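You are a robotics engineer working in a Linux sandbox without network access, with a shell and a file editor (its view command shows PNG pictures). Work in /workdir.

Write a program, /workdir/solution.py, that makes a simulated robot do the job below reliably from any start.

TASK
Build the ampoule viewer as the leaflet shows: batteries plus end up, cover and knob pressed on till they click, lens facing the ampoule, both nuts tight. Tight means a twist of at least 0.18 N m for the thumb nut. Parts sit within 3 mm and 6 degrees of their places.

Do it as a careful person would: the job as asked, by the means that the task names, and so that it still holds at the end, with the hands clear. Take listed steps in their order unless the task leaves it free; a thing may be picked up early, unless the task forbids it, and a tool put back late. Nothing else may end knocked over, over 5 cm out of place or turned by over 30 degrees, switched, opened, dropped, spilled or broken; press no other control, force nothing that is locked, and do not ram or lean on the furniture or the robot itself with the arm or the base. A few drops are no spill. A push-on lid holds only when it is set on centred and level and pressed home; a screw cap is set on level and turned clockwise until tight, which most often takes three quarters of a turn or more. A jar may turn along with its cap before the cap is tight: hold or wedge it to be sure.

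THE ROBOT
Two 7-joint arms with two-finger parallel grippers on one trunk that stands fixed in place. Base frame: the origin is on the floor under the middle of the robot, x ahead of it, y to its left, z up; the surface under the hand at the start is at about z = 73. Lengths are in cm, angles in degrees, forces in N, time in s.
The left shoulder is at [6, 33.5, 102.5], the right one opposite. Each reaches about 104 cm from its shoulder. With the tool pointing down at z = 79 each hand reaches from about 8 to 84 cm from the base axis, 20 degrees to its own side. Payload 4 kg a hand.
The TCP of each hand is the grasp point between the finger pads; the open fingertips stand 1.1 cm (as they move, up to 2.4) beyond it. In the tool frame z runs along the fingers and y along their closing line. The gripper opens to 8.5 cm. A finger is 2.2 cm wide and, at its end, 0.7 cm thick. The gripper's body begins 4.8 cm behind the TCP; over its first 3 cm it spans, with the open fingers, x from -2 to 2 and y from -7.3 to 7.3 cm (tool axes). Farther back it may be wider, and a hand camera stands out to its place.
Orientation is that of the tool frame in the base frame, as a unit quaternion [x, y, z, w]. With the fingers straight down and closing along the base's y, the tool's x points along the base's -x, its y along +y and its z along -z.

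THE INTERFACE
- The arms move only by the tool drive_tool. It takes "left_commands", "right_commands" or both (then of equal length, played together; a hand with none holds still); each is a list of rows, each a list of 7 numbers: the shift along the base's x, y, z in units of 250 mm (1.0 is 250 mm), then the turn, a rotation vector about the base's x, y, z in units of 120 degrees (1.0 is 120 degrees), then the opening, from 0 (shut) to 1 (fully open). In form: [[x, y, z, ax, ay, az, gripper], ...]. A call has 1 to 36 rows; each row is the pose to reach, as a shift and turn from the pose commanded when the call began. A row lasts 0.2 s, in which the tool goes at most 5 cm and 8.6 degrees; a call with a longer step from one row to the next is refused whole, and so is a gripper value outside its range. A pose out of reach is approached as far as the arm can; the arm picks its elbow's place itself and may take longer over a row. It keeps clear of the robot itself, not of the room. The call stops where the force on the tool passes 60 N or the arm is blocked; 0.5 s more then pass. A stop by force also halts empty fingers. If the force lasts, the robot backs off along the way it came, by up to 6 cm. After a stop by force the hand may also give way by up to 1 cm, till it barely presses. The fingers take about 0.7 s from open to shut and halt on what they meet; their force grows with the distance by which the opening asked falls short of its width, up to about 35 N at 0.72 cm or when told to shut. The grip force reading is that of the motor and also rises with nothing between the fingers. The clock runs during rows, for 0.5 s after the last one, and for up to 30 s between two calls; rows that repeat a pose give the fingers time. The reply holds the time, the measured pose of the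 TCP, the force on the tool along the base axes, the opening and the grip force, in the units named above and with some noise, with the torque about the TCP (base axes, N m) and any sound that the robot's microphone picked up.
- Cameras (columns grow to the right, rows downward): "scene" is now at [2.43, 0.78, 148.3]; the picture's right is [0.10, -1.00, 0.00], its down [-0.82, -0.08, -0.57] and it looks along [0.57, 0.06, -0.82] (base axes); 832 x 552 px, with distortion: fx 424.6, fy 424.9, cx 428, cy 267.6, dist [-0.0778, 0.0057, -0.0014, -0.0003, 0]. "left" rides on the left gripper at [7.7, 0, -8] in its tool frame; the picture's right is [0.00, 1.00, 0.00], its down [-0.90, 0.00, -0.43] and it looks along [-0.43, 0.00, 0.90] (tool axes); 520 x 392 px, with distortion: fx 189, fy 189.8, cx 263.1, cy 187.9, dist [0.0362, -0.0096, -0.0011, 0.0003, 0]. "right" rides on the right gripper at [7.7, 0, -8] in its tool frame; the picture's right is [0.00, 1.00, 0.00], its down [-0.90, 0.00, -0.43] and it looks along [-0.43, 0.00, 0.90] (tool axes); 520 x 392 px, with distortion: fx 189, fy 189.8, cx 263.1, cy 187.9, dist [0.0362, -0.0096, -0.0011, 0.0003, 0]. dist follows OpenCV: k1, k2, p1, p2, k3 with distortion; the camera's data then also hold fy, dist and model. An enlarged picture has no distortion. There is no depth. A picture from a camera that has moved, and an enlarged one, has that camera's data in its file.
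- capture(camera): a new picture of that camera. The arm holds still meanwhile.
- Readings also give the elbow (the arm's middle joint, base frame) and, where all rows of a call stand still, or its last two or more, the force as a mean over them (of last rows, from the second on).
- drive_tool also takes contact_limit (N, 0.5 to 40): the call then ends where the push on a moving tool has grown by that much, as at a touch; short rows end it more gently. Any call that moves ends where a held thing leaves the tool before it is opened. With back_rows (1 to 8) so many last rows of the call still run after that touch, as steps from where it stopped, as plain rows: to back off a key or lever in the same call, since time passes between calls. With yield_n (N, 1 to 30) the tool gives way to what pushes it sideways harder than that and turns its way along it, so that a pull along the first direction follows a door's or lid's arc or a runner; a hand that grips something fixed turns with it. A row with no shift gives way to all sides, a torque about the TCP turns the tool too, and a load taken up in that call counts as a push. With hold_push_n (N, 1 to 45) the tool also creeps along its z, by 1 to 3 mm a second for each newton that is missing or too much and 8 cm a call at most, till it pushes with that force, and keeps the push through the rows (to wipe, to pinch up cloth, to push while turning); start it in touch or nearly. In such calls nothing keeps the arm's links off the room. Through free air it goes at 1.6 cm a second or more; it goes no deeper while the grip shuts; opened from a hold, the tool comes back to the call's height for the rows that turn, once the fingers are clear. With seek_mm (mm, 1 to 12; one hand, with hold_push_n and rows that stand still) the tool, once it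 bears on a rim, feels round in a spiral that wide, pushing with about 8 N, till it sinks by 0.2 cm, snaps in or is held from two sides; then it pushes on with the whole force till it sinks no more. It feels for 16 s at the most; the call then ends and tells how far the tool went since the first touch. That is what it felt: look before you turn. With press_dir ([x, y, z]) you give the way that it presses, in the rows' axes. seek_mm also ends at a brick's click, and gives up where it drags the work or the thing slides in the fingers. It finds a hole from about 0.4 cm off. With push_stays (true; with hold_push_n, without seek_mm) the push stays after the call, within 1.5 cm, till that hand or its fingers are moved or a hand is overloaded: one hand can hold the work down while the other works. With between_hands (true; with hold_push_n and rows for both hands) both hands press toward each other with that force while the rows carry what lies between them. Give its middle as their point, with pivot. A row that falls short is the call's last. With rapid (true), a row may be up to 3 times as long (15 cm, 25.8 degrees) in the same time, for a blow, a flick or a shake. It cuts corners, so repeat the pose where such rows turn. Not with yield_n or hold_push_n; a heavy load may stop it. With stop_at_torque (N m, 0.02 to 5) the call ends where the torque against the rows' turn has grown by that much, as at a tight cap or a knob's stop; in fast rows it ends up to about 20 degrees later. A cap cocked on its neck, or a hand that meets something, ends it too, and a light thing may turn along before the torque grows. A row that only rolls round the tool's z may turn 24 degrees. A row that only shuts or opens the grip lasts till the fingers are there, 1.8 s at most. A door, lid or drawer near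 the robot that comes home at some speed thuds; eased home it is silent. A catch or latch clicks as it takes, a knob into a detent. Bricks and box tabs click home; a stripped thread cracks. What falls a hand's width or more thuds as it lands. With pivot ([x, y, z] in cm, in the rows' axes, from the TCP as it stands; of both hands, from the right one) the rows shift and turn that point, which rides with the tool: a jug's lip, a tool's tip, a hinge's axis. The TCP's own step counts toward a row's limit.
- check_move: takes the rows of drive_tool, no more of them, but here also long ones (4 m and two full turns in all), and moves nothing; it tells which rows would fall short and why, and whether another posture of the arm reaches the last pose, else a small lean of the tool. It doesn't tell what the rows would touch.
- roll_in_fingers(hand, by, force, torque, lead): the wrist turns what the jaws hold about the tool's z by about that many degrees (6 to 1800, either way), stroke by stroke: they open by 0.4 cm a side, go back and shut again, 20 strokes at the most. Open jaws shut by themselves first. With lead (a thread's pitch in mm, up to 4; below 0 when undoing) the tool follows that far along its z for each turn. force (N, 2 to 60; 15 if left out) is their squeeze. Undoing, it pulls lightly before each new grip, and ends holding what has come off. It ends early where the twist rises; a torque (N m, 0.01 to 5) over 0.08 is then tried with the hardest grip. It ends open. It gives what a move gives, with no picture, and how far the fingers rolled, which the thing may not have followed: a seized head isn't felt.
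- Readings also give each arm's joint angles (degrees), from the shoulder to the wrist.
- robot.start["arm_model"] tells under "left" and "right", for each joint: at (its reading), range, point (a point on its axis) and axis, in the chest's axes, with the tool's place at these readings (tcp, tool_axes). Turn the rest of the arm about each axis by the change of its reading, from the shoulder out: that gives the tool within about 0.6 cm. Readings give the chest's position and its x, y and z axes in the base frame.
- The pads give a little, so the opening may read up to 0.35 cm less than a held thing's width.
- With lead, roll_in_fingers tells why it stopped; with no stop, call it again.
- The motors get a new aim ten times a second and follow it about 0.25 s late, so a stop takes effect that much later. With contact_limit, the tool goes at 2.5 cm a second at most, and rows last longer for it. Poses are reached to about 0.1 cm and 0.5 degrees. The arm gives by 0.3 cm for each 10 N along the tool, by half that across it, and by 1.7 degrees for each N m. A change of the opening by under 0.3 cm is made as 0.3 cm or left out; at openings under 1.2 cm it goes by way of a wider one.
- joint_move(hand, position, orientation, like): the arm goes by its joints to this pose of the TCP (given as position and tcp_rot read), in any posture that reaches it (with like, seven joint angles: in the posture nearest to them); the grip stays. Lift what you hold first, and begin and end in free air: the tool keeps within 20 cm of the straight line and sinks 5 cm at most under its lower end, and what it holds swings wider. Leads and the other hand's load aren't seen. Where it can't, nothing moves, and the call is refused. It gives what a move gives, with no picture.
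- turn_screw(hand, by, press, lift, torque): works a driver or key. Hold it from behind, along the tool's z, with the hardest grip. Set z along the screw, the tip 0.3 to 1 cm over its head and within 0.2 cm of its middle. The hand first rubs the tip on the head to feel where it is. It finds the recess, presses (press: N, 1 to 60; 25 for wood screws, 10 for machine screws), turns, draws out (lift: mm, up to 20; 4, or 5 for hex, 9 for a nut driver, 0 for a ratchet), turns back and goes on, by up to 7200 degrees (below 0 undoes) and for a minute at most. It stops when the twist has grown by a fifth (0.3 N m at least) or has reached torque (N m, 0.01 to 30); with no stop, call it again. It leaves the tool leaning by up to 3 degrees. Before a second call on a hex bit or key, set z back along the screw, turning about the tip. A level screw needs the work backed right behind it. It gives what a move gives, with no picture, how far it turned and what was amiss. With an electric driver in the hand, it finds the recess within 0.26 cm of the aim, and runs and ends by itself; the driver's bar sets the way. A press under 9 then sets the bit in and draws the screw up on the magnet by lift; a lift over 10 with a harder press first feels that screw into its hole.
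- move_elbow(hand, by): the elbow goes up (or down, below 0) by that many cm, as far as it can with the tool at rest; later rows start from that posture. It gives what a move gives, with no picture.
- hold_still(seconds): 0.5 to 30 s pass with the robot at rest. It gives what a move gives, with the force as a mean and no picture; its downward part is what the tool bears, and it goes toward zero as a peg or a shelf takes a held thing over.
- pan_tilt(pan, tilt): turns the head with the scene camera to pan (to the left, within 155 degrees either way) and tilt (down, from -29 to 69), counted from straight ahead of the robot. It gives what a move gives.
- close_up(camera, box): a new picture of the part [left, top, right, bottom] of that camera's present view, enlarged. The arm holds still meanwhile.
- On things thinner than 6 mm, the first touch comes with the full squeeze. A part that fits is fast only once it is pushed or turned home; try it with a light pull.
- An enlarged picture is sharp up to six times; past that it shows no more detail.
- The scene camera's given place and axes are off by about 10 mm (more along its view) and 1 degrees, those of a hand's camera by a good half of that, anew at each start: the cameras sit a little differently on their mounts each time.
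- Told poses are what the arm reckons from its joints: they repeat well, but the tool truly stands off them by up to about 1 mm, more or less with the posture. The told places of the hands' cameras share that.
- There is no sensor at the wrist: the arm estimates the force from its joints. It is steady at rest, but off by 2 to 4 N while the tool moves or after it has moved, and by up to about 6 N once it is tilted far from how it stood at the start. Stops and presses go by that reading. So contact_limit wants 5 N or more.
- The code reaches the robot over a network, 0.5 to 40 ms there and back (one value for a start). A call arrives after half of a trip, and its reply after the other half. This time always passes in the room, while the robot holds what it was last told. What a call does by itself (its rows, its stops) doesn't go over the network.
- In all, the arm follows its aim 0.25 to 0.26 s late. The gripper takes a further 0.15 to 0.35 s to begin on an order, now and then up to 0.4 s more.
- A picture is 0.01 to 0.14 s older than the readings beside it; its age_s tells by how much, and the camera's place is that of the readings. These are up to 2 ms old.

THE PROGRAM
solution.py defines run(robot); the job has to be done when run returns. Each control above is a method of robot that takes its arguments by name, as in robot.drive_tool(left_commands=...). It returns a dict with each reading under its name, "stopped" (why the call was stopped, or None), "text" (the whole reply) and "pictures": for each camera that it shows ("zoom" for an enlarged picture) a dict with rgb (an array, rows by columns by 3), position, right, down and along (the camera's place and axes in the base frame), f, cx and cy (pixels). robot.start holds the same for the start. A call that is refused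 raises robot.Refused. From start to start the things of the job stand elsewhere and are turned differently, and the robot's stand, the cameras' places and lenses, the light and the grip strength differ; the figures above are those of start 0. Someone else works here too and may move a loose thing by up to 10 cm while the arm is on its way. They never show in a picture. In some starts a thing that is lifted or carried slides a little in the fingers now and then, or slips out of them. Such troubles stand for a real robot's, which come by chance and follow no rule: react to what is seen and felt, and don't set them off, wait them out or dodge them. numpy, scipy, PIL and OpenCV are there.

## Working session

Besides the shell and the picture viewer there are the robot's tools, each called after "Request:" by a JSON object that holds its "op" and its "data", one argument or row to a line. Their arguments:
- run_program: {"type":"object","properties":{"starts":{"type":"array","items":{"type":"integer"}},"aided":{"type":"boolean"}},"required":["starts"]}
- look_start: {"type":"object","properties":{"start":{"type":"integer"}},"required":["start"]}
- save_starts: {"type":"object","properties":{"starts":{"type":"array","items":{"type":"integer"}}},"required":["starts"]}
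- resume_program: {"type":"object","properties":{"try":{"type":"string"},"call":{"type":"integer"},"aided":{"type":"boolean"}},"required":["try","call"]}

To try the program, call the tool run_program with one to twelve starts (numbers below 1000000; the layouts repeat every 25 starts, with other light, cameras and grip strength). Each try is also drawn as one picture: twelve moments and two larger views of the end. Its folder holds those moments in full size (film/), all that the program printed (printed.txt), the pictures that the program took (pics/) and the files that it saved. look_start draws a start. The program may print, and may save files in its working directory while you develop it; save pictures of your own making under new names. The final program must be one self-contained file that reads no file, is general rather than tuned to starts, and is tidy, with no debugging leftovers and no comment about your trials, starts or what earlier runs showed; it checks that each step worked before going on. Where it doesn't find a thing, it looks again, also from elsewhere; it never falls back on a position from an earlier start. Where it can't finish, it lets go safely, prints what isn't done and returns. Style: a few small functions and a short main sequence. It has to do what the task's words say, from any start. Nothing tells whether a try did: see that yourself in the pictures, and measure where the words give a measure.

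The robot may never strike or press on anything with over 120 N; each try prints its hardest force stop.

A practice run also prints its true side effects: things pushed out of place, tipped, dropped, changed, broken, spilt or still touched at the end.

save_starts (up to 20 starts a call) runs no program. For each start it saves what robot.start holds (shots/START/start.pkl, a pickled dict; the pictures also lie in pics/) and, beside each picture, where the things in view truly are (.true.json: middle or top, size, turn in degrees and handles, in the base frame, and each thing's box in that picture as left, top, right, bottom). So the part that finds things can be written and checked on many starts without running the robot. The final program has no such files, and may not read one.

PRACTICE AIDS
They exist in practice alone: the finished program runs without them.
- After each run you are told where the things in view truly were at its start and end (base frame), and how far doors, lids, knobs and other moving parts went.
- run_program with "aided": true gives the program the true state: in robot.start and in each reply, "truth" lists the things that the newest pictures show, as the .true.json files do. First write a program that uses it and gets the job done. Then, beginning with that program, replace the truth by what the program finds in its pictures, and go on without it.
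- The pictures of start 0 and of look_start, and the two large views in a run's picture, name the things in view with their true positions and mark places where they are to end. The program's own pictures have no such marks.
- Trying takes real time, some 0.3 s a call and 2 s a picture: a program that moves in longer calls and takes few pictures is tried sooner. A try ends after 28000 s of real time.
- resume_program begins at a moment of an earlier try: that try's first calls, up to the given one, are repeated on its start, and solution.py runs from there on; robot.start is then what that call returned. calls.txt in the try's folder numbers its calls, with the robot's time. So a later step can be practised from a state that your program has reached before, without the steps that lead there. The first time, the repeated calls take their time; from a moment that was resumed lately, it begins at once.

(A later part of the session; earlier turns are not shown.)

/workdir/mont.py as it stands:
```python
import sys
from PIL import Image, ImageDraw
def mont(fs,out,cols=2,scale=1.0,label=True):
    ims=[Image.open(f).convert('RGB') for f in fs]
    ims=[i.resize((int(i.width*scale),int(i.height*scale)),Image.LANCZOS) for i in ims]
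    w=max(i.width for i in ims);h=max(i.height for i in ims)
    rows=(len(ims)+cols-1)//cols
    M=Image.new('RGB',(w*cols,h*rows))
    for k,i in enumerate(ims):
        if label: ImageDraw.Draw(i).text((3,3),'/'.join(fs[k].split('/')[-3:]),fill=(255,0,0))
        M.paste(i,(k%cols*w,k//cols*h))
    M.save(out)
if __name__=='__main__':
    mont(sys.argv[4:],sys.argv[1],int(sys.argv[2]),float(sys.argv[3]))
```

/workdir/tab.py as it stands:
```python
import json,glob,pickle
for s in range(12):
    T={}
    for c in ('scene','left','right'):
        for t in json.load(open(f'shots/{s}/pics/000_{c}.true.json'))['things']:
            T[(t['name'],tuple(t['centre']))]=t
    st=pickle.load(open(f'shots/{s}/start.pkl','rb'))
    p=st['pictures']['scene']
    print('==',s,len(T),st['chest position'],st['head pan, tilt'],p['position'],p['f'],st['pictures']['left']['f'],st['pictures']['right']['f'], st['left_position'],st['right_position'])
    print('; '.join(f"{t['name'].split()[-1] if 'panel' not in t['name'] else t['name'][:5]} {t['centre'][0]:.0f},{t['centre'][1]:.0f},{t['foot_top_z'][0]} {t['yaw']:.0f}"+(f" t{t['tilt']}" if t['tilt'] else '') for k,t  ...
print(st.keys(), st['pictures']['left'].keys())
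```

```bash
cd /workdir && cat src/c_view.py src/d_arm.py
```

```text
# ---------------------------------------------------------------- pictures and fitting

class View:
    """One picture with its camera. `told` is the camera's given frame, `fix` the correction of its mount."""

    def __init__(self, picture, fix=np.eye(4), blockers=()):
        self.told = np.eye(4)
        axes = np.column_stack([picture['right'], picture['down'], picture['along']])
        self.told[:3, :3], self.told[:3, 3] = Rotation.from_matrix(axes).as_matrix(), picture['position']
        self.f, self.centre = picture['f'], np.array([picture['cx'], picture['cy']])
        self.rgb = np.asarray(picture['rgb'], np.float32)
        if 'dist' in picture:
            given = np.array([[self.f, 0, self.centre[0]], [0, picture['fy'], self.centre[1]], [0, 0, 1]])
            wanted = given.copy()
            wanted[1, 1] = self.f
            self.rgb = cv2.undistort(self.rgb, given, np.array(picture['dist']), None, wanted)
        self.size = np.array(self.rgb.shape[1::-1])
        self.blockers, self.blurs = list(blockers), {}
        self.mount(fix)

    def mount(self, fix):
        self.pose = self.told @ fix
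        self.eye, self.back = self.pose[:3, 3], inv(self.pose)

    def project(self, points):
        p = apply(self.back, points)
        return self.centre + self.f * p[..., :2] / np.maximum(p[..., 2:], 0.1)

    def on_level(self, pixels, z):
        ray = np.c_[(pixels - self.centre) / self.f, np.ones(len(pixels))] @ self.pose[:3, :3].T
        return self.eye + ray * (z - self.eye[2]) / np.minimum(ray[:, 2:], -1e-3)

    def inside(self, pixels, border=3):
        return ((pixels > border) & (pixels < self.size - 1 - border)).all(-1)

    def scale(self, point):
        """Pixels to the centimetre at a point."""
        return self.f / max(apply(self.back, point)[2], 1)

    def blurred(self, sigma):
        sigma = round(2 * sigma) / 2
        if sigma not in self.blurs:
            self.blurs[sigma] = cv2.GaussianBlur(self.rgb, (0, 0), sigma)
        return self.blurs[sigma]

    def normals(self, points, ways):
        d = self.project(points + 0.01 * ways) - self.project(points)
        return np.c_[-d[:, 1], d[:, 0]] / (norm(d)[:, None] + 1e-9)


def sample(image, pixels):
    pixels = pixels.astype(np.float32)
    return cv2.remap(image, pixels[..., 0], pixels[..., 1], cv2.INTER_LINEAR, borderMode=cv2.BORDER_REPLICATE)


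def edge_gaps(view, shape, reach, others=()):
    """For the shape's edges: points, pixels per cm of their motion, pixels to the picture's edge, weights."""
    middle = shape[0].at[:3, 3]
    gap = max(5 / view.scale(middle), 0.06)
    points, ways = outline(shape, view.eye, gap, [*view.blockers, *others])
    keep = view.inside(view.project(points))
    points, ways = points[keep], ways[keep]
    if not len(points):
        return points, points, np.zeros(0), np.zeros(0)
    pixels, normal = view.project(points), view.normals(points, ways)
    reach = max(reach * view.scale(middle), 2.0)
    stride = max(1.0, reach / 10)
    offsets = np.arange(-np.ceil(reach / stride) - 2, np.ceil(reach / stride) + 3) * stride
    line = pixels[:, None] + offsets[:, None] * normal[:, None]
    image = view.blurred(min(0.8 * stride, 3))
    profile = sum(sample(image, line + k * normal[:, None, ::-1] * [1, -1]) for k in (-2, 0, 2)) / 3
    slope = norm(profile[:, 2:] - profile[:, :-2])
    before, here, after = slope[:, :-2], slope[:, 1:-1], slope[:, 2:]
    contrast = here / (norm(profile[:, 2:-2]) + 40)
    merit = np.sqrt(contrast) * ((here >= before) & (here > after)) * np.exp(-(offsets[2:-2] / reach) ** 2)
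    best = (np.arange(len(points)), merit.argmax(1))
    shift = 0.5 * (after - before)[best] / np.maximum((2 * here - before - after)[best], 1e-6)
    weight = np.clip(contrast[best] / 0.06 - 0.25, 0, 1) * (merit[best] > 0)
    lever = np.stack([((view.project(points + 0.01 * a) - pixels) * normal).sum(1) for a in np.eye(3)], 1) / 0.01
    gaps = offsets[2:-2][best[1]] + stride * np.clip(shift, -0.5, 0.5)
    usual = np.quantile(np.abs(gaps[weight > 0]), 0.6) if weight.any() else 0
    return points, lever, gaps, weight / (1 + (gaps / max(2.5 * usual, 0.25 * reach, 0.8)) ** 2) ** 2


def rows_for(T, points, lever):
    """How the edges move in the picture as the frame T is nudged."""
    local = lever @ T[:3, :3]
    return np.c_[local, np.cross(apply(inv(T), points), local)]


def fit(views, shape, T, spreads, reach=0.5, others=(), fix_spreads=None, prior=None):
    """The frame at which a shape's edges meet those of the pictures, held near `prior` by `spreads` (cm, degrees).
    With fix_spreads the mount of the views' camera is fitted too."""
    prior = T if prior is None else prior
    sigmas = np.r_[spreads, np.zeros(6) if fix_spreads is None else fix_spreads] * np.tile([1, 1, 1] + [np.pi / 180] * 3, 2)
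    stiff = np.maximum(sigmas, 1e-6) ** -2
    fix = inv(views[0].told) @ views[0].pose
    for span in [*np.geomspace(reach, 0.06, 6 + int(6 * reach)), 0.06, 0.06]:
        hessian = np.diag(stiff)
        pull = -stiff * np.r_[step_of(inv(prior) @ T), step_of(fix) * (fix_spreads is not None)]
        for view in views:
            points, lever, gaps, weight = edge_gaps(view, placed(shape, T), span, others)
            rows = np.c_[rows_for(T, points, lever), -rows_for(view.pose, points, lever)]
            hessian += 0.25 * (rows.T * weight) @ rows
            pull += 0.25 * (rows.T * weight) @ gaps
        step = np.linalg.solve(hessian, pull)
        T = T @ nudge(step[:6])
        if fix_spreads is not None:
            fix = fix @ nudge(step[6:])
            for view in views:
                view.mount(fix)
    return T


def edge_score(view, shape, shifts, tolerance, others=()):
    """For each shift of a placed shape: how much of its outline lies within `tolerance` cm of an edge (0 to 1)."""
    scale = view.scale(shape[0].at[:3, 3])
    points, ways = outline(shape, view.eye, max(2 * tolerance, 3 / scale), [*view.blockers, *others])
    if len(points) < 6:
        return np.zeros(len(shifts))
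    points, ways = points[::1 + len(points) // 200], ways[::1 + len(points) // 200]
    width = max(tolerance * scale, 1.2)
    across = width * view.normals(points, ways)
    pixels, image = view.project(points + shifts[:, None]), view.blurred(0.6 * width)
    a, b = sample(image, pixels + across), sample(image, pixels - across)
    seen = view.inside(pixels)
    return (np.tanh(norm(a - b) / (norm(a + b) / 2 + 40) / 0.12) ** 2 * seen).sum(1) / np.maximum(seen.sum(1), 0.6 * len(points))


def grid(radius, gap):
    x, y = np.meshgrid(*[np.arange(-radius, radius + 1e-6, gap)] * 2)
    return np.c_[x.ravel(), y.ravel(), 0 * x.ravel()]


def snap(view, shape, T, radius, turns=(0,), tolerance=0.25, others=()):
    """The level shift and turn of the frame T that lays a shape's outline best on the picture's edges."""
    shifts = grid(radius, tolerance)
    scores = np.array([edge_score(view, placed(shape, T @ frame(yaw=turn)), shifts, tolerance, others) for turn in turns])
    turn, shift = np.unravel_index(scores.argmax(), scores.shape)
    return frame(*shifts[shift]) @ T @ frame(yaw=turns[turn])


def surface(view, shape, others=(), count=9):
    """Points on the coloured faces of a placed shape that the view shows, and the name of each one's colour."""
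    points, names = [], []
    for piece in shape:
        if piece.colour:
            slack = -min(0.15, 0.3 * piece.half.max())
            outer = view.project(corners([piece]))
            u, v = np.meshgrid(*np.linspace(outer.min(0), outer.max(0), count + 2)[1:-1].T)
            far = apply(view.pose, 200 * np.c_[(np.c_[u.ravel(), v.ravel()] - view.centre) / view.f, np.ones(u.size)])
            reach = entry(piece, view.eye, far)
            hit = np.isfinite(entry(piece, view.eye, far, slack))
            hit &= ~(np.min([entry(p, view.eye, far) for p in shape if p.solid], 0) < reach - 1e-6)
            points += list(view.eye + (far[hit] - view.eye) * reach[hit, None])
            names += [piece.colour] * hit.sum()
    points = np.reshape(points, (-1, 3))
    seen = ~hidden([*view.blockers, *others], view.eye, points, 0.04)
    return points[seen], np.array(names, str)[seen]


def table_colour(picture):
    view = View(picture)
    pixels = view.project(grid(24, 0.5) + [50, 0, TABLE])
    colours = sample(view.rgb, pixels[view.inside(pixels)][None])[0]
    return np.median(colours[norm(colours) > np.quantile(norm(colours), 0.4)], 0)


def tints(rgb, table):
    """Red against green, blue against green and brightness, each as a logarithm and against the table's."""
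    red, green, blue = np.moveaxis(np.log((rgb + 12) / (table + 12)), -1, 0)
    return np.stack([red - green, blue - green, (red + green + blue) / 3], -1)


# ---------------------------------------------------------------- the arms

FULL_OPENING = 8.5
WRIST = 31.0        # from the wrist's middle to the TCP
REACH = 71.8        # from the shoulder to the wrist's middle, the elbow still a little bent
TRAVEL = PLATE + ROD_TOP + 2.0      # whatever travels stays above this height
MOUNT = frame(7.7, 0, -8, pitch=-25.5) @ frame(yaw=90)


class Trouble(Exception):
    """A step did not work as it should."""


def tool(x, y, z, yaw=0.0, lean=0.0):
    """The frame of a tool that points down, its tip leaning away from its camera by `lean`."""
    return frame(x, y, z, yaw, 180 - lean)


def tip_length(opening):
    return np.sqrt(5.7 ** 2 - (opening / 2 - 0.5) ** 2) - 3.25


def hand_shape(opening, camera=True):
    tip, inner = tip_length(opening), opening / 2
    shape = [box(3.8, 8.4, -10, -4.8), rod(7.6, -32, -10)]
    for side in (1, -1):
        shape += [box(2.2, 0.7, tip - 3.8, tip, y=side * (inner + 0.35)),
                  box(1.5, 0.7, tip - 3.8, tip - 0.6, y=side * (inner + 1.0)),
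                  box(3.9, 3.1, -6, tip - 3.6, y=side * (inner + 1.55)),
                  box(3.0, 3.0, -9, tip - 5.6 + opening / 8, y=side * (4.7 + opening / 7))]
    return shape + camera * [box(3.6, 2.8, -12, -8, x=8.2), box(5, 9, -16.5, -13.3, x=5.4)]


def zoom(robot, camera, pose, lens, points):
    """An enlarged picture of the part of a camera's view that holds the points."""
    p = apply(inv(pose), points)
    p = p[:, :2] / np.maximum(p[:, 2:], 1)
    square = np.minimum((p ** 2).sum(1, keepdims=True), 3)
    pixels = p * (1 + lens['dist'][0] * square + lens['dist'][1] * square ** 2) * lens['f'] + [lens['cx'], lens['cy']]
    size = np.array(lens['rgb'].shape[1::-1])
    low, high = np.clip(pixels.min(0), 0, size), np.clip(pixels.max(0), 0, size)
    half = size / 2 * np.clip(((high - low) / size).max(), 1 / 6, 0.9)
    middle = np.clip((low + high) / 2, half, size - half)
    return robot.close_up(camera=camera, box=[int(v) for v in (*(middle - half), *(middle + half))])['pictures']['zoom']


class Arm:
    def __init__(self, robot, name):
        self.robot, self.name = robot, name
        self.side = 1 if name == 'left' else -1
        self.shoulder = np.array([6, 33.5 * self.side, 102.5])
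        self.lens = robot.start['pictures'][name]
        self.fix, self.bias = np.eye(4), np.zeros(3)
        self.asked = FULL_OPENING
        self.load = []
        self.read(robot.start)

    def read(self, reply):
        self.reply = reply
        self.pose = frame(*(reply[self.name + '_position'] + self.bias))
        self.pose[:3, :3] = Rotation.from_quat(reply[self.name + '_tcp_rot']).as_matrix()
        self.opening = reply[self.name + '_width']
        return reply

    def look(self, points):
        """An enlarged view of the points. The camera's told frame also refines the tool's."""
        picture = zoom(self.robot, self.name, self.pose @ MOUNT @ self.fix, self.lens, points)
        view = View(picture, self.fix)
        self.pose = view.told @ inv(MOUNT)
        self.bias = self.pose[:3, 3] - self.reply[self.name + '_position']
        view.blockers = placed(hand_shape(self.opening, camera=False), self.pose)
        return view

    def to_wrist(self, T):
        return T[:3, 3] - WRIST * T[:3, 2] - self.shoulder

    def twist(self, T):
        """How far the tool is turned from the arm's own bearing, counted away from the last joint's nearer stop."""
        x, y, _ = self.to_wrist(T)
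        return (self.side * (yaw_of(T) - np.degrees(np.arctan2(y, x))) + 10) % 360 - 10

    def reaches(self, T):
        return 30 < norm(self.to_wrist(T)) < REACH and 8 < self.twist(T) < 325

    def leaned(self, T):
        """T, with the tip leaned outward as far as is needed to reach it."""
        x, y, _ = T[:3, 3] - self.shoulder
        T, turn = T.copy(), Rotation.from_rotvec(np.radians(np.array([y, -x, 0]) / np.hypot(x, y))).as_matrix()
        for _ in range(40):
            if norm(self.to_wrist(T)) > REACH:
                T[:3, :3] = turn @ T[:3, :3]
        return T

    def path(self, start, end, pace):
        """Frames on the straight way from start to end, turning the way round that the last joint allows."""
        def untwisted(T):
            x, y, _ = self.to_wrist(T)
            yaw = self.side * self.twist(T) + np.degrees(np.arctan2(y, x))
            return yaw, step_of(T @ inv(tool(*T[:3, 3], yaw)))[3:]
        (yaw0, lean0), (yaw1, lean1) = untwisted(start), untwisted(end)
        turn = np.hypot(yaw1 - yaw0, np.degrees(norm(lean1 - lean0)))
        count = int(max(norm(end[:3, 3] - start[:3, 3]) / pace, turn / min(7.5, 4 * pace))) + 1
        return [frame(*(start + s * (end - start))[:3, 3]) @ nudge(np.r_[0, 0, 0, lean0 + s * (lean1 - lean0)])
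                @ tool(0, 0, 0, yaw0 + s * (yaw1 - yaw0)) for s in np.arange(1, count + 1) / count]

    def drive(self, frames, **options):
        turns = [Rotation.from_matrix(T[:3, :3] @ self.pose[:3, :3].T).as_rotvec(degrees=True) for T in frames]
        rows = [[*((T - self.pose)[:3, 3] / 25), *(turn / 120), self.asked / FULL_OPENING] for T, turn in zip(frames, turns)]
        return self.read(self.robot.drive_tool(**{self.name + '_commands': np.array(rows).tolist()}, **options))

    def go(self, *stops, pace=3.5):
        """Through free air, by way of the given frames."""
        frames = [T for a, b in zip((self.pose, *stops), stops) for T in self.path(a, b, pace) + [b]]
        while frames:
            within = [norm(step_of(inv(self.pose) @ T)[3:]) < 2.9 for T in frames[:36]]
            count = (within + [False]).index(False)
            self.drive(frames[:count])
            if norm((self.pose - frames[count - 1])[:3, 3]) > 0.8 or self.reply['stopped']:
                raise Trouble(f'the {self.name} arm was held up on its way')
            frames = frames[count:]

    def above(self, T):
        """T, raised till the hand and its load are at the height for travel."""
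        lowest = corners(placed(hand_shape(self.asked) + self.load, T))[:, 2].min()
        return self.leaned(frame(z=max(TRAVEL - lowest, 0)) @ T)

    def travel(self, T):
        self.go(self.above(self.pose), self.above(T), T)

    def park(self):
        spot = tool(24, 56 * self.side, 104, 100 * self.side)
        if norm((self.pose - spot)[:3, 3]) > 2:
            self.travel(spot)

    def grip(self, opening):
        self.asked = float(np.clip(opening, 0, FULL_OPENING))
        self.drive([self.pose] * 4)
```

```bash
cd /workdir && cat build.py hook.py dev.py g.py x_collect.py
```

```text
import glob,sys
src=''.join(open(f).read() for f in sorted(glob.glob('/workdir/src/*.py')))
if sys.argv[1:]==['final']:
    src=''.join(l for l in src.splitlines(True) if '#DBG' not in l)
else:
    src+=''.join(open(f).read() for f in sys.argv[1:])+open('/workdir/hook.py').read()
open('/workdir/solution.py','w').write(src)
compile(src,'solution.py','exec')


import time as _time, pickle as _pickle, traceback as _tb
np.set_printoptions(precision=3, suppress=True, linewidth=200)
_N = [0]
def LOG(*a):
    with open('log.txt', 'a') as f:
        print(f'[{_N[0]}]', *[round(float(x), 3) if isinstance(x, (float, np.floating)) else x for x in a], file=f)
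def SHOW(T):
    e = Rotation.from_matrix(T[:3, :3]).as_euler('ZYX', degrees=True)
    return '(%.2f %.2f %.2f | %.1f %.1f %.1f)' % (*T[:3, 3], *e)
class _Spy:
    def __init__(s, r): s._r = r; s.start = r.start; s.Refused = r.Refused; s.truth = r.start.get('truth')
    def __getattr__(s, n):
        def f(**k):
            t = _time.time(); r = getattr(s._r, n)(**k); _N[0] += 1
            if 'truth' in r: s.truth = r['truth']
            if n not in ('close_up', 'capture'):
                h = k.get('hand') or ('left' if 'left_commands' in k else 'right')
                rows = k.get(h + '_commands')
                std = ('time_s', 'left', 'right', 'chest', 'head')
                extra = ' / '.join(l for l in r.get('text', '').split('\n') if not l.startswith(std))
                LOG('  .', n[:5], h[0], {a: b for a, b in k.items() if 'commands' not in a and a != 'hand'} or '', f'{len(rows)}r' if rows else '', 't', r.get('time_s'), r.get(h + '_position'), 'F', r.get(h + '_wrist_force'), 'w', r.get(h + '_width'), r.get(h + '_finger_force'), 'j7', r.get(h + '_joint angles', [0])[-1], r.get('stopped') or '', extra)
            return r
        return f
_run = run
def run(robot):
    t = _time.time()
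    try:
        _run(_Spy(robot))
    except Exception:
        LOG(_tb.format_exc()); raise
    finally:
        LOG('real time', _time.time() - t, 'cpu', _time.process_time())
import json,glob,os,sys,pickle,time
import numpy as np, cv2
np.set_printoptions(precision=3,suppress=True,linewidth=200)
exec(compile(''.join(open(f).read() for f in sorted(glob.glob('/workdir/src/*.py'))),'/workdir/all_src.py','exec'))
open('/workdir/all_src.py','w').write(''.join(open(f).read() for f in sorted(glob.glob('/workdir/src/*.py'))))
def pic(path):
    p=json.load(open(path[:-4]+'.json')); p['rgb']=cv2.imread(path)[:,:,::-1].copy(); return p
def rp(run,n):
    return pic(glob.glob(f'/workdir/runs/{run:03d}_*/pics/{n:03d}_*.png')[0])
def draw(view,shapes,up=1,others=(),gap=None):
    im=cv2.resize(view.rgb.astype(np.uint8),None,fx=up,fy=up,interpolation=cv2.INTER_CUBIC)
    for sh in shapes:
        P,D=outline(sh,view.eye,gap or 6/up/view.scale(sh[0].at[:3,3]),[*view.blockers,*others])
        for u in (view.project(P)+.5)*up-.5:
            if abs(u).max()<5000: cv2.circle(im,tuple(np.round(u*16).astype(int).tolist()),12,(255,0,255),-1,cv2.LINE_AA,4)
    return im
def sheet(ims,out,cols=3,scale=1):
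    h=max(i.shape[0] for i in ims);w=max(i.shape[1] for i in ims)
    M=np.zeros((h*((len(ims)+cols-1)//cols),w*cols,3),np.uint8)
    for k,i in enumerate(ims): M[k//cols*h:k//cols*h+i.shape[0],k%cols*w:k%cols*w+i.shape[1]]=i
    if scale!=1: M=cv2.resize(M,None,fx=scale,fy=scale,interpolation=cv2.INTER_AREA)
    cv2.imwrite(out,M[:,:,::-1])
def label(im,t):
    im=np.ascontiguousarray(im); cv2.putText(im,t,(3,14),0,.5,(255,0,0),1,cv2.LINE_AA); return im
def ortho(view,z,x0,x1,y0,y1,k=40,T=np.eye(4)):
    X,Y=np.meshgrid(np.arange(x1,x0,-1/k),np.arange(y1,y0,-1/k),indexing='ij')
    return sample(view.rgb,view.project(apply(T,np.stack([X,Y,0*X+z],-1)))).astype(np.uint8)
def dimfit(views,make,dims,T,free,spreads,reach=.15,fix_spreads=None,pose_sd=0,iters=8,others=()):
    """fit dimensions too; views may get own small shifts (pose_sd) grouped by place"""
    dims=dict(dims);K=len(free)
    groups={}
    for v in views: groups.setdefault(tuple(np.round(v.told[:3,3]/2)),[]).append(v)
    G=list(groups.values());N=12+K+6*len(G)
    fix=inv(views[0].told)@views[0].pose; own=np.zeros((len(G),6)); told={id(v):v.told.copy() for v in views}
    d2r=np.array([1,1,1]+[np.pi/180]*3)
    sig=np.r_[np.array(spreads)*d2r,(np.zeros(6) if fix_spreads is None else np.array(fix_spreads)*d2r),[.3]*K,np.tile([pose_sd]*3+[pose_sd/60]*3,len(G))]
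    st=np.maximum(sig,1e-6)**-2;T0=T.copy()
    for span in [*np.geomspace(reach,.05,iters),.05,.05]:
        H=np.diag(st);b=-st*np.r_[step_of(inv(T0)@T),step_of(fix)*(fix_spreads is not None),np.zeros(K),own.ravel()]
        sh=placed(make(dims),T);pert=[placed(make({**dims,k:dims[k]+.001}),T) for k in free];res=[]
        for gi,g in enumerate(G):
          for v in g:
            for i,pc in enumerate(sh):
                if not pc.drawn: continue
                P,L,e,w=edge_gaps(v,[pc],span,placed([q._replace(half=q.half-[.06,.06,.06]) for j,q in enumerate(sh) if j!=i],np.eye(4))+list(others))
                if not len(P): continue
                loc=apply(inv(pc.at),P)/np.maximum(pc.half,1e-9)*(pc.half>0)
                J=np.zeros((len(P),N));J[:,:6]=rows_for(T,P,L);J[:,6:12]=-rows_for(v.pose,P,L)
                for k in range(K):
                    q=pert[k][i];J[:,12+k]=((apply(q.at,loc*q.half)-P)*L).sum(1)/.001
                J[:,12+K+6*gi:18+K+6*gi]=J[:,6:12]
                H+=.25*(J.T*w)@J;b+=.25*(J.T*w)@e;res.append(np.c_[e,w])
        s=np.linalg.solve(H,b);T=T@nudge(s[:6])
        if fix_spreads is not None: fix=fix@nudge(s[6:12])
        for k,n in enumerate(free): dims[n]+=s[12+k]
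        own+=s[12+K:].reshape(-1,6)
        for gi,g in enumerate(G):
            for v in g: v.mount(fix@nudge(own[gi]))
    r=np.vstack(res);sd=np.sqrt(np.diag(np.linalg.inv(H)))
    print('rms px',np.sqrt((r[:,0]**2*r[:,1]).sum()/r[:,1].sum()).round(3),'mean w',r[:,1].mean().round(2))
    print({n:(round(dims[n],3),round(sd[12+k],3)) for k,n in enumerate(free)}.__repr__().replace('np.float64','').replace('((','(').replace('), (',' ±').replace('))',')'))
    return dims,T,fix,own
def handeye(V,shape,T):
    from scipy.optimize import least_squares
    seen=[]
    for v in V:
        t=snap(v,shape,T,3,(-2,0,2)); t=fit([v],shape,t,[1,1,.7,1,1,2],.8); seen.append(v.back@t)
    def res(x):
        return np.concatenate([step_of(inv(T@frame(*x[6:8],0,x[8]))@v.told@nudge(x[:6])@s)*[1,1,1,15,15,15] for v,s in zip(V,seen)]+[x[:6]*[.05,.05,.05,3,3,3]])
    r=least_squares(res,np.zeros(9),loss='soft_l1',f_scale=.1);x=r.x
    for v in V: v.mount(nudge(x[:6]))
    return T@frame(*x[6:8],0,x[8])
import sys,glob
from mont import mont
# usage: g.py out cols scale rundir:idx,idx ...   (idx = n-th picture after the start ones, from 0)
fs=[]
for a in sys.argv[4:]:
    d,i=a.split(':');d=glob.glob('/workdir/runs/'+d)[0];L=[f for f in sorted(glob.glob(d+'/pics/*.png'),key=lambda f:int(f.split('/')[-1].split('_')[0])) if '/000_' not in f]
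    for k in i.split(','):
        fs.append(glob.glob(d+'/pics/%03d_*.png'%int(k[1:]))[0] if k[0]=='n' else L[int(k)])
mont(fs,sys.argv[1],int(sys.argv[2]),float(sys.argv[3]))

def run(robot):
    L,R=Arm(robot,'left'),Arm(robot,'right')
    L.park();R.park()
    lens=robot.start['pictures']['scene']; pose=View(lens).pose
    wide=View(robot.capture(camera='scene')['pictures']['scene'])
    for x in (41,70):
        for y in (-29,5,39):
            zoom(robot,'scene',pose,lens,corners([box(32,38,73,80,x=x,y=y)]))
    t=tints(wide.blurred(1),table_colour(lens)); m=((t[...,1]-t[...,0]>.22)&(t[...,2]>-.6)).astype(np.float32)
    G=grid(25,1)+[50,5,74.6];sc=sample(m,wide.project(G[:,None]+grid(6,1)*[1,2,0])).mean(1)
    B=G[sc>sc.max()-.02].mean(0);LOG(B)
    zoom(robot,'scene',pose,lens,corners([box(22,34,73,88,x=B[0],y=B[1])]))
    for a in (R,L):
        for yaw in (15,100,185):
            T=frame(B[0],B[1],95,yaw*a.side)@tool(2,0,0)
            a.travel(a.leaned(T))
            a.look(corners([box(17,29,73,80,x=B[0],y=B[1])]))
        a.travel(a.leaned(tool(66,5+12*a.side,97,30*a.side)))
        robot.capture(camera=a.name)
        a.park()
```

```bash
cd /workdir && python3 tab.py | head -60; tail -8 runs/008_start9/log.txt; cat shots/0/pics/000_scene.true.json | head -c 1800
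```

```text
== 0 16 [0.01, 0.0, 102.49] [5.6, 55.0] [  2.43   0.78 148.3 ] 424.6 189.0 189.0 [49.64, 22.12, 106.2] [43.01, -16.2, 113.63]
battery 36,32,73.0 -1; battery 66,29,73.0 66; cover 62,-19,73.0 -102; black 70,16,73.8 -87 t2; knob 68,-25,73.0 -51; post 50,27,73.8 -92; post 50,32,73.8 -92; post 50,38,73.8 -92; bar 70,44,73.0 19; stalk 62,-25,73.0 159; lens 54,9,74.6 -17; cup 38,3,73.0 62; ampoule 46,-21,73.4 -69; nut 57,-9,73.0 -14; nut 76,-8,73.0 14; white 71,3,73.8 -87 t2
== 1 16 [-0.0, 0.02, 102.48] [-4.8, 55.1] [  2.43  -0.67 148.29] 482.7 189.0 189.0 [42.04, 18.6, 110.22] [48.91, -23.64, 105.46]
battery 38,24,73.0 -105; battery 74,38,73.0 154; cover 33,1,73.0 87; black 71,10,73.8 -91 t2; knob 50,-22,73.0 89; post 57,34,73.8 -77; post 58,28,73.8 -77; post 59,23,73.8 -77; bar 67,30,73.0 -89; stalk 63,-18,73.0 -138; lens 62,-30,73.0 99; cup 68,-18,73.0 147; ampoule 40,-30,73.4 -98; nut 65,-13,73.0 95; nut 77,-25,73.0 57; white 70,-3,73.8 -91 t2
== 2 16 [0.02, -0.01, 102.47] [13.0, 56.7] [  2.06   1.77 148.07] 446.0 189.0 189.0 [44.57, 31.17, 103.61] [45.33, -7.57, 110.89]
battery 52,30,73.0 106; battery 74,19,73.0 130; cover 71,-16,73.0 -38; black 67,16,73.8 -94 t2; knob 45,-23,73.0 -150; post 36,38,73.8 -62; post 39,33,73.8 -62; post 41,28,73.8 -62; bar 74,41,73.0 -87; stalk 56,-9,73.0 78; lens 75,1,73.0 -91; cup 74,13,73.0 112; ampoule 54,-27,73.4 -81; nut 32,-7,73.0 -22; nut 35,10,73.0 -71; white 66,3,73.8 -94 t2
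== 3 16 [0.02, -0.01, 102.48] [1.6, 54.7] [  2.51   0.22 148.34] 411.4 189.0 189.0 [47.86, 25.74, 106.32] [43.97, -13.69, 110.33]
battery 41,11,73.0 -150; battery 48,4,73.0 -86; cover 40,-1,73.0 47; black 70,8,73.8 -86 t2; knob 72,-14,73.0 -102; post 54,28,73.8 -75; post 56,23,73.8 -75; post 57,17,73.8 -75; bar 75,32,73.0 158; stalk 45,8,73.0 17; lens 58,-12,74.6 -150; cup 63,-24,73.0 7; ampoule 54,-37,73.4 -95; nut 33,-35,73.0 -179; nut 81,-19,73.0 -18; white 71,-5,73.8 -86 t2
== 4 16 [0.01, -0.0, 102.47] [4.3, 54.7] [  2.49   0.61 148.35] 396.7 189.0 189.0 [47.99, 25.51, 104.98] [49.18, -23.07, 103.95]
battery 56,21,73.0 165; battery 76,31,73.0 1; cover 68,-15,73.0 -107; black 72,10,73.8 -97 t2; knob 36,2,73.0 76; post 39,35,73.8 -69; post 41,30,73.8 -69; post 43,24,73.8 -69; bar 64,31,73.0 -90; stalk 46,-36,73.0 -1; lens 65,-34,73.0 180; cup 54,-35,73.0 63; ampoule 43,-24,73.4 -80; nut 39,-5,73.0 -158; nut 60,-17,73.0 69; white 70,-3,73.8 -97 t2
== 5 16 [-0.0, -0.0, 102.47] [0.9, 59.4] [1.9000e+00 1.2000e-01 1.4771e+02] 472.5 189.0 189.0 [40.9, 21.1, 108.64] [51.18, -18.26, 104.35]
battery 39,0,73.0 -41; battery 58,37,73.0 -47; cover 74,-34,73.0 -108; black 67,5,73.8 -91 t2; knob 75,3,73.0 -5; post 50,30,73.8 -67; post 52,25,73.8 -67; post 54,20,73.8 -67; bar 67,35,73.0 102; stalk 74,-14,73.0 64; lens 44,-24,73.0 -104; holder 38,-21,73.0 -99; cup 53,-25,73.0 -60; ampoule 37,-27,73.4 -99; nut 72,-22,73.0 98; white 67,-8,73.8 -91 t2
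== 6 16 [-0.02, 0.01, 102.48] [-1.2, 55.2] [  2.45  -0.17 148.27] 495.8 189.0 189.0 [44.21, 12.51, 111.51] [39.41, -23.76, 110.97]
battery 35,13,73.0 -87; battery 75,3,73.0 176; cover 71,-24,73.0 -179; black 68,2,73.8 -87 t2; knob 47,-21,73.0 -55; post 48,27,73.8 -82; post 49,21,73.8 -82; post 50,16,73.8 -82; bar 67,22,73.0 -69; stalk 51,-37,73.0 16; lens 43,-33,73.0 -46; cup 50,-29,73.0 124; ampoule 57,-32,73.4 -94; nut 35,-24,73.0 18; nut 39,-4,73.0 47; white 68,-12,73.8 -87 t2
== 7 16 [0.01, -0.0, 102.48] [-6.5, 53.1] [  2.65  -0.94 148.57] 400.3 189.0 189.0 [41.54, 19.69, 112.41] [48.23, -24.93, 103.86]
battery 40,1,73.0 136; battery 75,12,73.0 -46; cover 78,-38,73.0 -58; black 72,-9,73.8 -94 t2; knob 48,1,73.0 -29; post 45,25,73.8 -58; post 48,20,73.8 -58; post 51,15,73.8 -58; bar 80,31,73.0 5; stalk 48,-12,73.0 132; lens 49,-38,73.0 109; cup 68,-39,73.0 -1; ampoule 58,-38,73.4 -87; nut 48,-23,73.0 79; nut 64,-22,73.0 -83; white 71,-22,73.8 -94 t2
== 8 16 [0.01, -0.0, 102.48] [4.1, 54.9] [  2.47   0.58 148.32] 405.4 189.0 189.0 [48.25, 25.0, 107.46] [50.05, -21.17, 104.41]
battery 72,7,73.0 166; battery 76,28,73.0 66; cover 38,-14,73.0 26; black 66,13,73.8 -90 t2; knob 76,-16,73.0 60; post 42,40,73.8 -72; post 44,35,73.8 -72; post 46,30,73.8 -72; bar 56,36,73.0 -78; stalk 71,-10,73.0 107; lens 45,8,73.0 151; cup 74,-3,73.0 -101; ampoule 53,-25,73.4 -88; nut 61,-31,73.0 -9; nut 63,-14,73.0 147; white 66,0,73.8 -90 t2
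== 9 16 [-0.03, -0.01, 102.48] [12.9, 58.5] [  1.82   1.7  147.82] 483.1 189.0 189.0 [47.97, 40.47, 106.42] [37.39, -4.45, 111.49]
battery 44,49,73.0 44; battery 48,43,73.0 -105; cover 66,-20,73.0 -7; black 67,21,73.8 -92 t2; knob 70,-14,73.0 -162; post 39,18,73.8 -101; post 40,24,73.8 -101; post 41,29,73.8 -101; bar 67,41,73.0 -80; stalk 46,-0,73.0 -94; lens 63,-3,73.0 -36; cup 62,-11,73.0 -81; ampoule 48,-21,73.4 -108; nut 37,-5,73.0 -54; nut 69,-3,73.0 -47; white 67,8,73.8 -92 t2
== 10 16 [-0.0, -0.01, 102.46] [5.5, 56.3] [  2.27   0.76 148.12] 387.3 189.0 189.0 [46.2, 28.64, 107.71] [43.69, -14.47, 111.55]
battery 34,12,73.0 -56; battery 37,33,73.0 -103; cover 61,-17,73.0 50; black 69,14,73.8 -78 t2; knob 34,-8,73.0 98; post 50,24,73.8 -114; post 52,29,73.8 -114; post 54,34,73.8 -114; bar 74,32,73.0 25; stalk 74,-28,73.0 104; lens 56,-36,73.0 27; cup 31,-16,73.0 -10; ampoule 49,-28,73.4 -91; nut 38,-32,73.0 -121; nut 43,2,73.0 154; white 72,1,73.8 -78 t2
== 11 16 [-0.01, 0.0, 102.47] [8.5, 56.4] [  2.21   1.16 148.11] 431.0 189.0 189.0 [46.91, 27.41, 104.22] [44.8, -10.3, 108.49]
battery 59,24,73.0 119; battery 64,36,73.0 -117; cover 73,-19,73.0 -87; black 69,12,73.8 -93 t2; knob 64,-16,73.0 -90; post 42,20,73.8 -97; post 43,26,73.8 -97; post 44,31,73.8 -97; bar 70,46,73.0 175; stalk 75,16,73.0 -39; lens 40,-6,73.0 -44; cup 29,-12,73.0 -45; ampoule 54,-28,73.4 -74; nut 44,5,73.0 -64; nut 53,-10,73.0 68; white 68,-1,73.8 -93 t2
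dict_keys(['stopped', 'text', 'time_s', 'left_position', 'left_tcp_rot', 'left_wrist_force', 'left_moment', 'left_width', 'left_finger_force', 'left_joint angles', 'left_elbow', 'right_position', 'right_tcp_rot', 'right_wrist_force', 'right_moment', 'right_width', 'right_finger_force', 'right_joint angles', 'right_elbow', 'chest position', 'chest axes', 'head pan, tilt', 'pictures', 'arm_model']) dict_keys(['position', 'right', 'down', 'along', 'f', 'cx', 'cy', 'fy', 'dist', 'model', 'age_s', 'rgb'])
  File "solution.py", line 507, in travel
    self.go(self.above(self.pose), self.above(T), T)
    ~~~~~~~^^^^^^^^^^^^^^^^^^^^^^^^^^^^^^^^^^^^^^^^^
  File "solution.py", line 498, in go
    raise Trouble(f'the {self.name} arm was held up on its way')
<run_path>.Trouble: the left arm was held up on its way

[22] real time 50.916 cpu 1.248
{"time_s": 0.0, "things": [{"name": "grooved post", "centre": [50.3, 37.9, 79.4], "size": [2.4, 2.0, 11.2], "yaw": -92.0, "tilt": 0, "foot_top_z": [73.8, 85.0], "box": [253, 237, 284, 278]}, {"name": "grooved post", "centre": [50.1, 32.3, 79.4], "size": [2.4, 2.0, 11.2], "yaw": -92.0, "tilt": 0, "foot_top_z": [73.8, 85.0], "box": [281, 240, 309, 282]}, {"name": "grooved post", "centre": [49.9, 26.7, 79.4], "size": [2.4, 2.0, 11.2], "yaw": -92.0, "tilt": 0, "foot_top_z": [73.8, 85.0], "box": [309, 243, 333, 285]}, {"name": "black panel", "centre": [69.9, 16.2, 79.1], "size": [9.4, 0.3, 10.7], "yaw": -87.0, "tilt": 2, "foot_top_z": [73.8, 84.5], "box": [365, 180, 411, 214]}, {"name": "white panel", "centre": [70.6, 3.0, 79.1], "size": [9.4, 0.3, 10.7], "yaw": -87.0, "tilt": 2, "foot_top_z": [73.8, 84.5], "box": [426, 182, 471, 216]}, {"name": "lamp bar", "centre": [70.5, 44.1, 73.8], "size": [26.0, 5.0, 1.6], "yaw": 19.0, "tilt": 0, "foot_top_z":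 [73.0, 74.6], "box": [265, 166, 291, 248]}, {"name": "battery", "centre": [65.9, 29.1, 75.5], "size": [2.6, 2.6, 5.0], "yaw": 66.0, "tilt": 0, "foot_top_z": [73.0, 78.0], "box": [325, 207, 339, 229]}, {"name": "battery", "centre": [35.6, 32.2, 75.5], "size": [2.6, 2.6, 5.0], "yaw": -1.0, "tilt": 0, "foot_top_z": [73.0, 78.0], "box": [270, 323, 291, 346]}, {"name": "spinner cup", "centre": [38.1, 3.2, 74.4], "size": [3.2, 3.2, 2.8], "yaw": 62.0, "tilt": 0, "foot_top_z": [73.0, 75.8], "box": [425, 329, 442, 351]}, {"name": "lens stalk", "centre": [61.6, -25.2, 75.0], "size": [1.2, 1.2, 4.0], "yaw": 159.0, "tilt": 0, "foot_top_z": [73.0, 77.0], "box": [567, 244, 578, 260]}, {"name": "magnifying lens", "centre": [53.9, 9.3, 77.9], "size": [5.0, 2.0, 6.6], "yaw": -17.0, "tilt": 0, "foot_top_z": [74.6, 81.1], "box": [404, 245, 418, 273
```

View /workdir/start0/pics/000_scene.png

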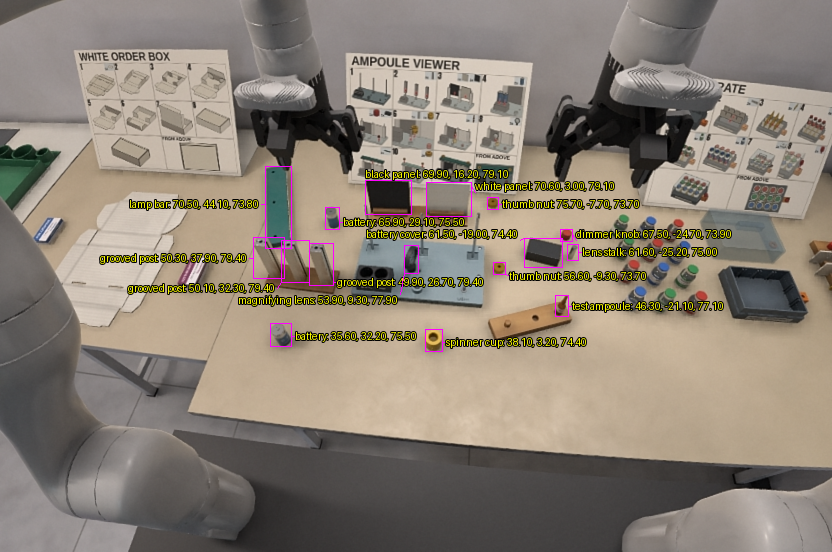

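```bash
cd /workdir && cat runs/008_start9/log.txt | cut -c1-260 | head -30; ls runs; python3 - <<'E'
import json,glob
names=set()
for f in glob.glob('shots/*/pics/000_scene.true.json'):
    for t in json.load(open(f))['things']: names.add(t['name'])
print(names)
E
```

```text
[1]   . drive l  19r t 4.6 [23.98, 56.02, 103.99] F [1.0, -0.2, -1.9] w 8.53 0.0 j7 -175.5  
[2]   . drive r  21r t 9.3 [23.97, -56.06, 104.01] F [0.4, 0.0, -2.3] w 8.53 0.0 j7 128.9  
[9] [56.  13.  74.6]
[11]   . drive r  28r t 16.0 [57.98, 12.55, 94.95] F [-1.9, -2.3, -2.4] w 8.53 0.1 j7 124.2  
[13]   . drive r  17r t 20.0 [55.66, 11.12, 95.12] F [-0.7, 0.0, -2.6] w 8.53 0.1 j7 43.4  
[15]   . drive r  17r t 24.0 [54.0, 13.28, 95.03] F [0.2, -1.6, -1.9] w 8.53 0.0 j7 -41.9  
[17]   . drive r  26r t 29.7 [66.03, -6.85, 97.06] F [-1.2, -0.5, -1.2] w 8.53 0.0 j7 127.4  
[19]   . drive r  24r t 35.1 [24.04, -55.86, 104.0] F [1.0, 1.0, -1.5] w 8.53 0.1 j7 130.9  
[20]   . drive l  21r t 39.9 [57.97, 13.47, 95.08] F [-0.2, -0.6, -0.8] w 8.53 0.0 j7 -172.7  
[22]   . drive l  17r t 41.5 [57.57, 13.81, 95.0] F [0.1, 0.4, -2.4] w 8.53 0.0 j7 -175.3  
[22] Traceback (most recent call last):
  File "solution.py", line 567, in run
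    _run(_Spy(robot))
    ~~~~^^^^^^^^^^^^^
  File "solution.py", line 533, in run
    a.travel(a.leaned(T))
    ~~~~~~~~^^^^^^^^^^^^^
  File "solution.py", line 507, in travel
    self.go(self.above(self.pose), self.above(T), T)
    ~~~~~~~^^^^^^^^^^^^^^^^^^^^^^^^^^^^^^^^^^^^^^^^^
  File "solution.py", line 498, in go
    raise Trouble(f'the {self.name} arm was held up on its way')
<run_path>.Trouble: the left arm was held up on its way

[22] real time 50.916 cpu 1.248
002_start0
003_start1
004_start1
005_start1
006_start1
007_start0
007_start2
007_start8
008_start10
008_start3
008_start4
008_start5
008_start6
008_start7
008_start8
008_start9
{'parts holder', 'dimmer knob', 'thumb nut', 'white panel', 'lamp bar', 'spinner cup', 'test ampoule', 'grooved post', 'battery cover', 'lens stalk', 'black panel', 'battery', 'magnifying lens'}
```

```bash
cd /workdir && rm -f m1.png && python3 g.py m1.png 2 0.9 008_start3:0,7,2,5 && echo ok
```

```text
ok
```

View /workdir/m1.png

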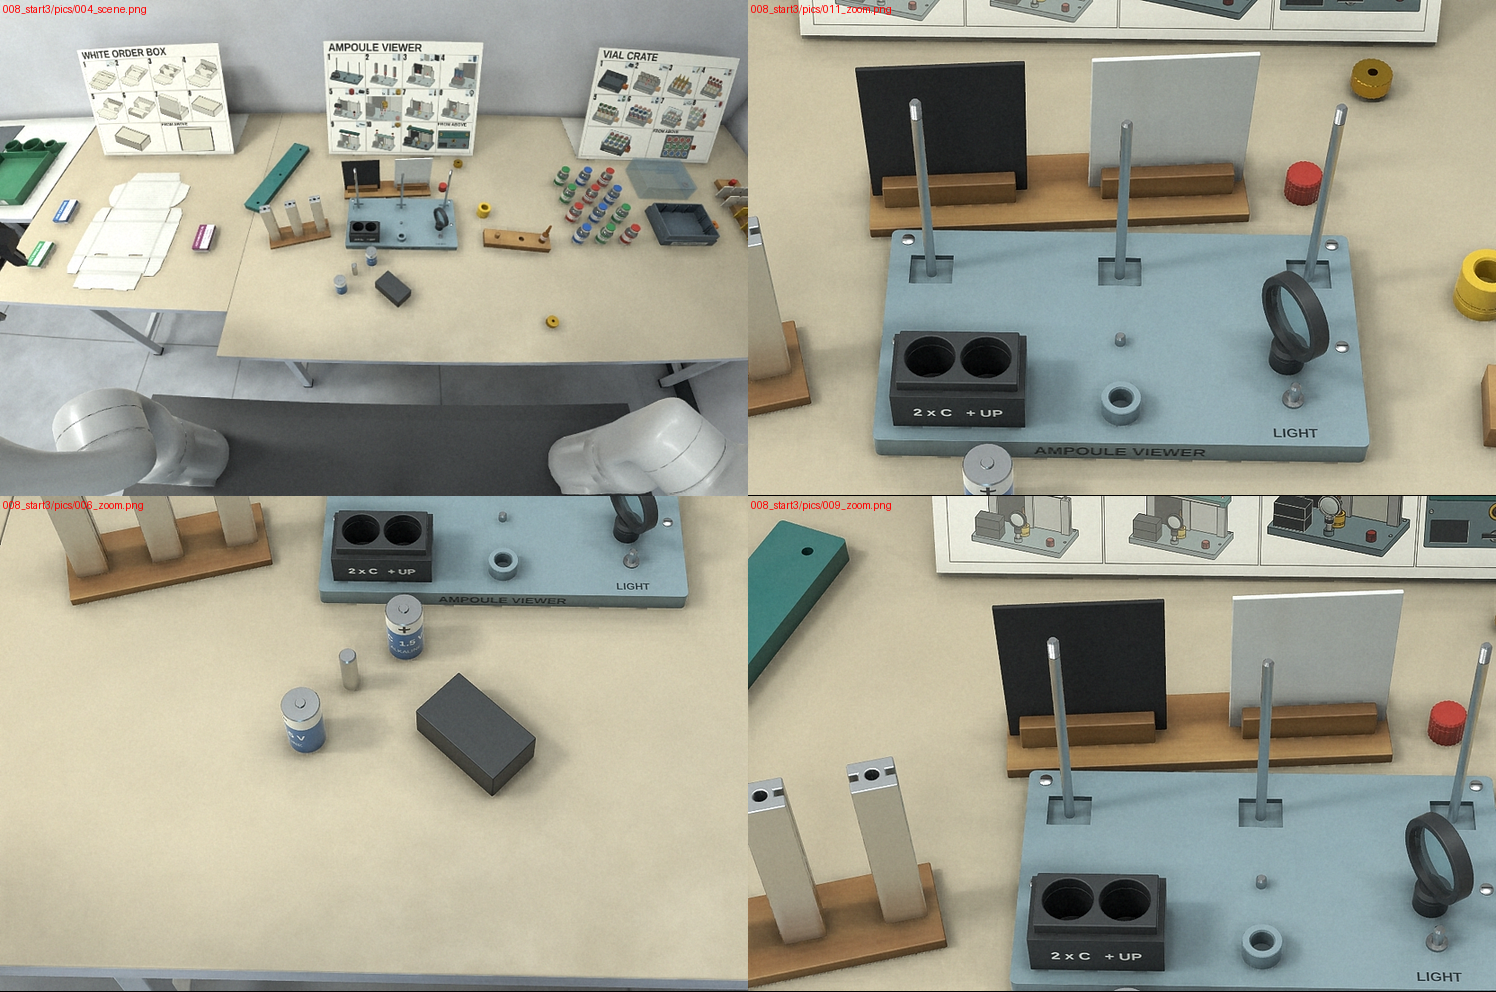

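```bash
cd /workdir && python3 - <<'E'
import pickle,numpy as np
for s in range(12):
    d=pickle.load(open(f'shots/{s}/start.pkl','rb'))
    print(s,d['left_joint angles'],d['right_joint angles'])
m=d['arm_model']['left']
print(m if not isinstance(m,dict) else {k:v for k,v in m.items()})
E
grep -h "drive l" runs/008_start3/log.txt | cut -c1-140;grep -h "drive r" runs/008_start3/log.txt | cut -c1-140
```

```text
0 [-3.6, 21.6, -26.1, 79.1, 9.4, 81.5, 157.6] [-1.3, 15.7, -35.9, 74.6, 9.2, 92.5, 147.1]
1 [-9.5, 13.9, -40.7, 83.7, 9.1, 85.7, 149.0] [-25.4, 29.2, -61.3, 81.8, 25.5, 83.7, 144.4]
2 [126.3, -39.3, 85.3, 96.9, 39.3, 87.6, 135.7] [23.4, 22.3, -15.3, 67.8, 5.8, 90.5, 142.5]
3 [-34.7, 36.3, -80.7, 82.8, 35.8, 90.3, 136.5] [-1.7, 20.0, -42.4, 76.9, 13.4, 87.9, 140.6]
4 [-7.3, 18.5, -24.1, 85.3, 7.7, 77.9, 162.6] [-22.8, 29.1, -57.6, 83.2, 24.6, 81.0, 144.8]
5 [-32.1, 18.6, -68.7, 89.1, 17.4, 84.2, 142.5] [-9.3, 30.1, -46.5, 76.2, 21.5, 82.6, 144.0]
6 [10.0, 18.6, -26.7, 73.4, 8.2, 89.9, 144.6] [-44.2, 17.0, -78.0, 88.6, 16.5, 87.7, 146.1]
7 [-26.4, 18.8, -66.1, 80.9, 17.0, 91.2, 141.9] [-30.3, 31.2, -67.1, 85.6, 28.7, 82.2, 142.4]
8 [-30.6, 30.8, -70.0, 80.3, 28.8, 88.4, 142.7] [-18.2, 30.0, -55.3, 79.9, 24.4, 82.6, 143.6]
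9 [13.6, 17.2, 33.0, 84.9, -9.4, 80.7, -160.3] [41.6, 15.1, -0.7, 76.1, 0.2, 88.8, 137.7]
10 [-39.6, 27.4, -72.1, 84.5, 26.1, 86.9, 148.0] [-0.7, 18.4, -39.0, 75.8, 11.5, 89.7, 143.0]
11 [-38.0, 33.0, -75.9, 88.1, 32.0, 84.0, 140.9] [14.4, 20.8, -23.8, 75.6, 8.3, 85.4, 142.4]
{'at': [-38.01, 32.96, -75.9, 88.1, 32.02, 84.0, 140.91], 'range': [[-175.0, 175.0], [-126.0, 126.0], [-175.0, 175.0], [2.0, 145.0], [-175.0, 175.0], [-117.0, 117.0], [-175.0, 175.0]], 'point': [[6.0, 33.0, -12.84], [5.67, 33.42, 0.0], [14.29, 40.97, 17.65], [23.0, 47.58, 35.64], [38.78, 34.07, 33.79], [46.95, 27.42, 32.69], [46.93, 27.4, 15.94]], 'axis': [[0.0, 0.0, -1.0], [-0.6158, 0.7879, 0.0], [0.4287, 0.335, 0.839], [0.4911, 0.6931, -0.5277], [0.7721, -0.6268, -0.1047], [0.6302, 0.7764, -0.0004], [-0.0004, -0.0002, -1.0]], 'slides': [False, False, False, False, False, False, False], 'tcp': [46.93, 27.4, 1.74], 'tool_axes': [[-1.0, -0.0004, 0.0004], [-0.0004, 1.0, -0.0002], [-0.0004, -0.0002, -1.0]]}
[1]   . drive l  19r t 4.4 [23.92, 55.96, 103.99] F [-1.2, -2.2, 1.5] w 8.51 0.1 j7 105.0  
[20]   . drive l  26r t 39.4 [63.99, -1.42, 95.04] F [-1.8, -1.9, -1.3] w 8.51 0.1 j7 122.0  
[22]   . drive l  17r t 43.3 [61.62, 0.04, 94.94] F [-0.4, -0.7, 0.3] w 8.51 0.1 j7 33.3  
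[24]   . drive l  17r t 47.2 [59.98, -2.07, 94.92] F [-1.8, -0.4, 1.3] w 8.51 0.1 j7 -49.9  
[26]   . drive l  26r t 53.0 [65.96, 17.05, 96.97] F [-2.0, -1.4, 0.5] w 8.51 0.0 j7 112.6  
[28]   . drive l  22r t 57.9 [23.96, 56.11, 103.94] F [-1.0, -2.0, -1.5] w 8.51 0.1 j7 101.6  
[2]   . drive r  19r t 8.7 [23.95, -55.98, 103.95] F [0.2, -1.5, 0.0] w 8.51 0.0 j7 132.0  
[11]   . drive r  25r t 14.6 [63.94, -2.51, 95.04] F [-1.2, -2.0, 0.4] w 8.51 0.0 j7 127.4  
[13]   . drive r  17r t 18.5 [61.63, -3.84, 95.16] F [0.8, 0.3, 0.9] w 8.51 0.0 j7 45.7  
[15]   . drive r  17r t 22.5 [59.93, -1.75, 95.02] F [-1.1, 0.1, 0.2] w 8.51 0.1 j7 -34.7  
[17]   . drive r  26r t 28.2 [65.94, -6.88, 97.09] F [1.3, -0.3, 0.4] w 8.51 0.0 j7 118.5  
[19]   . drive r  24r t 33.6 [24.0, -55.89, 104.15] F [1.2, 0.6, -1.2] w 8.51 0.0 j7 132.1  
```

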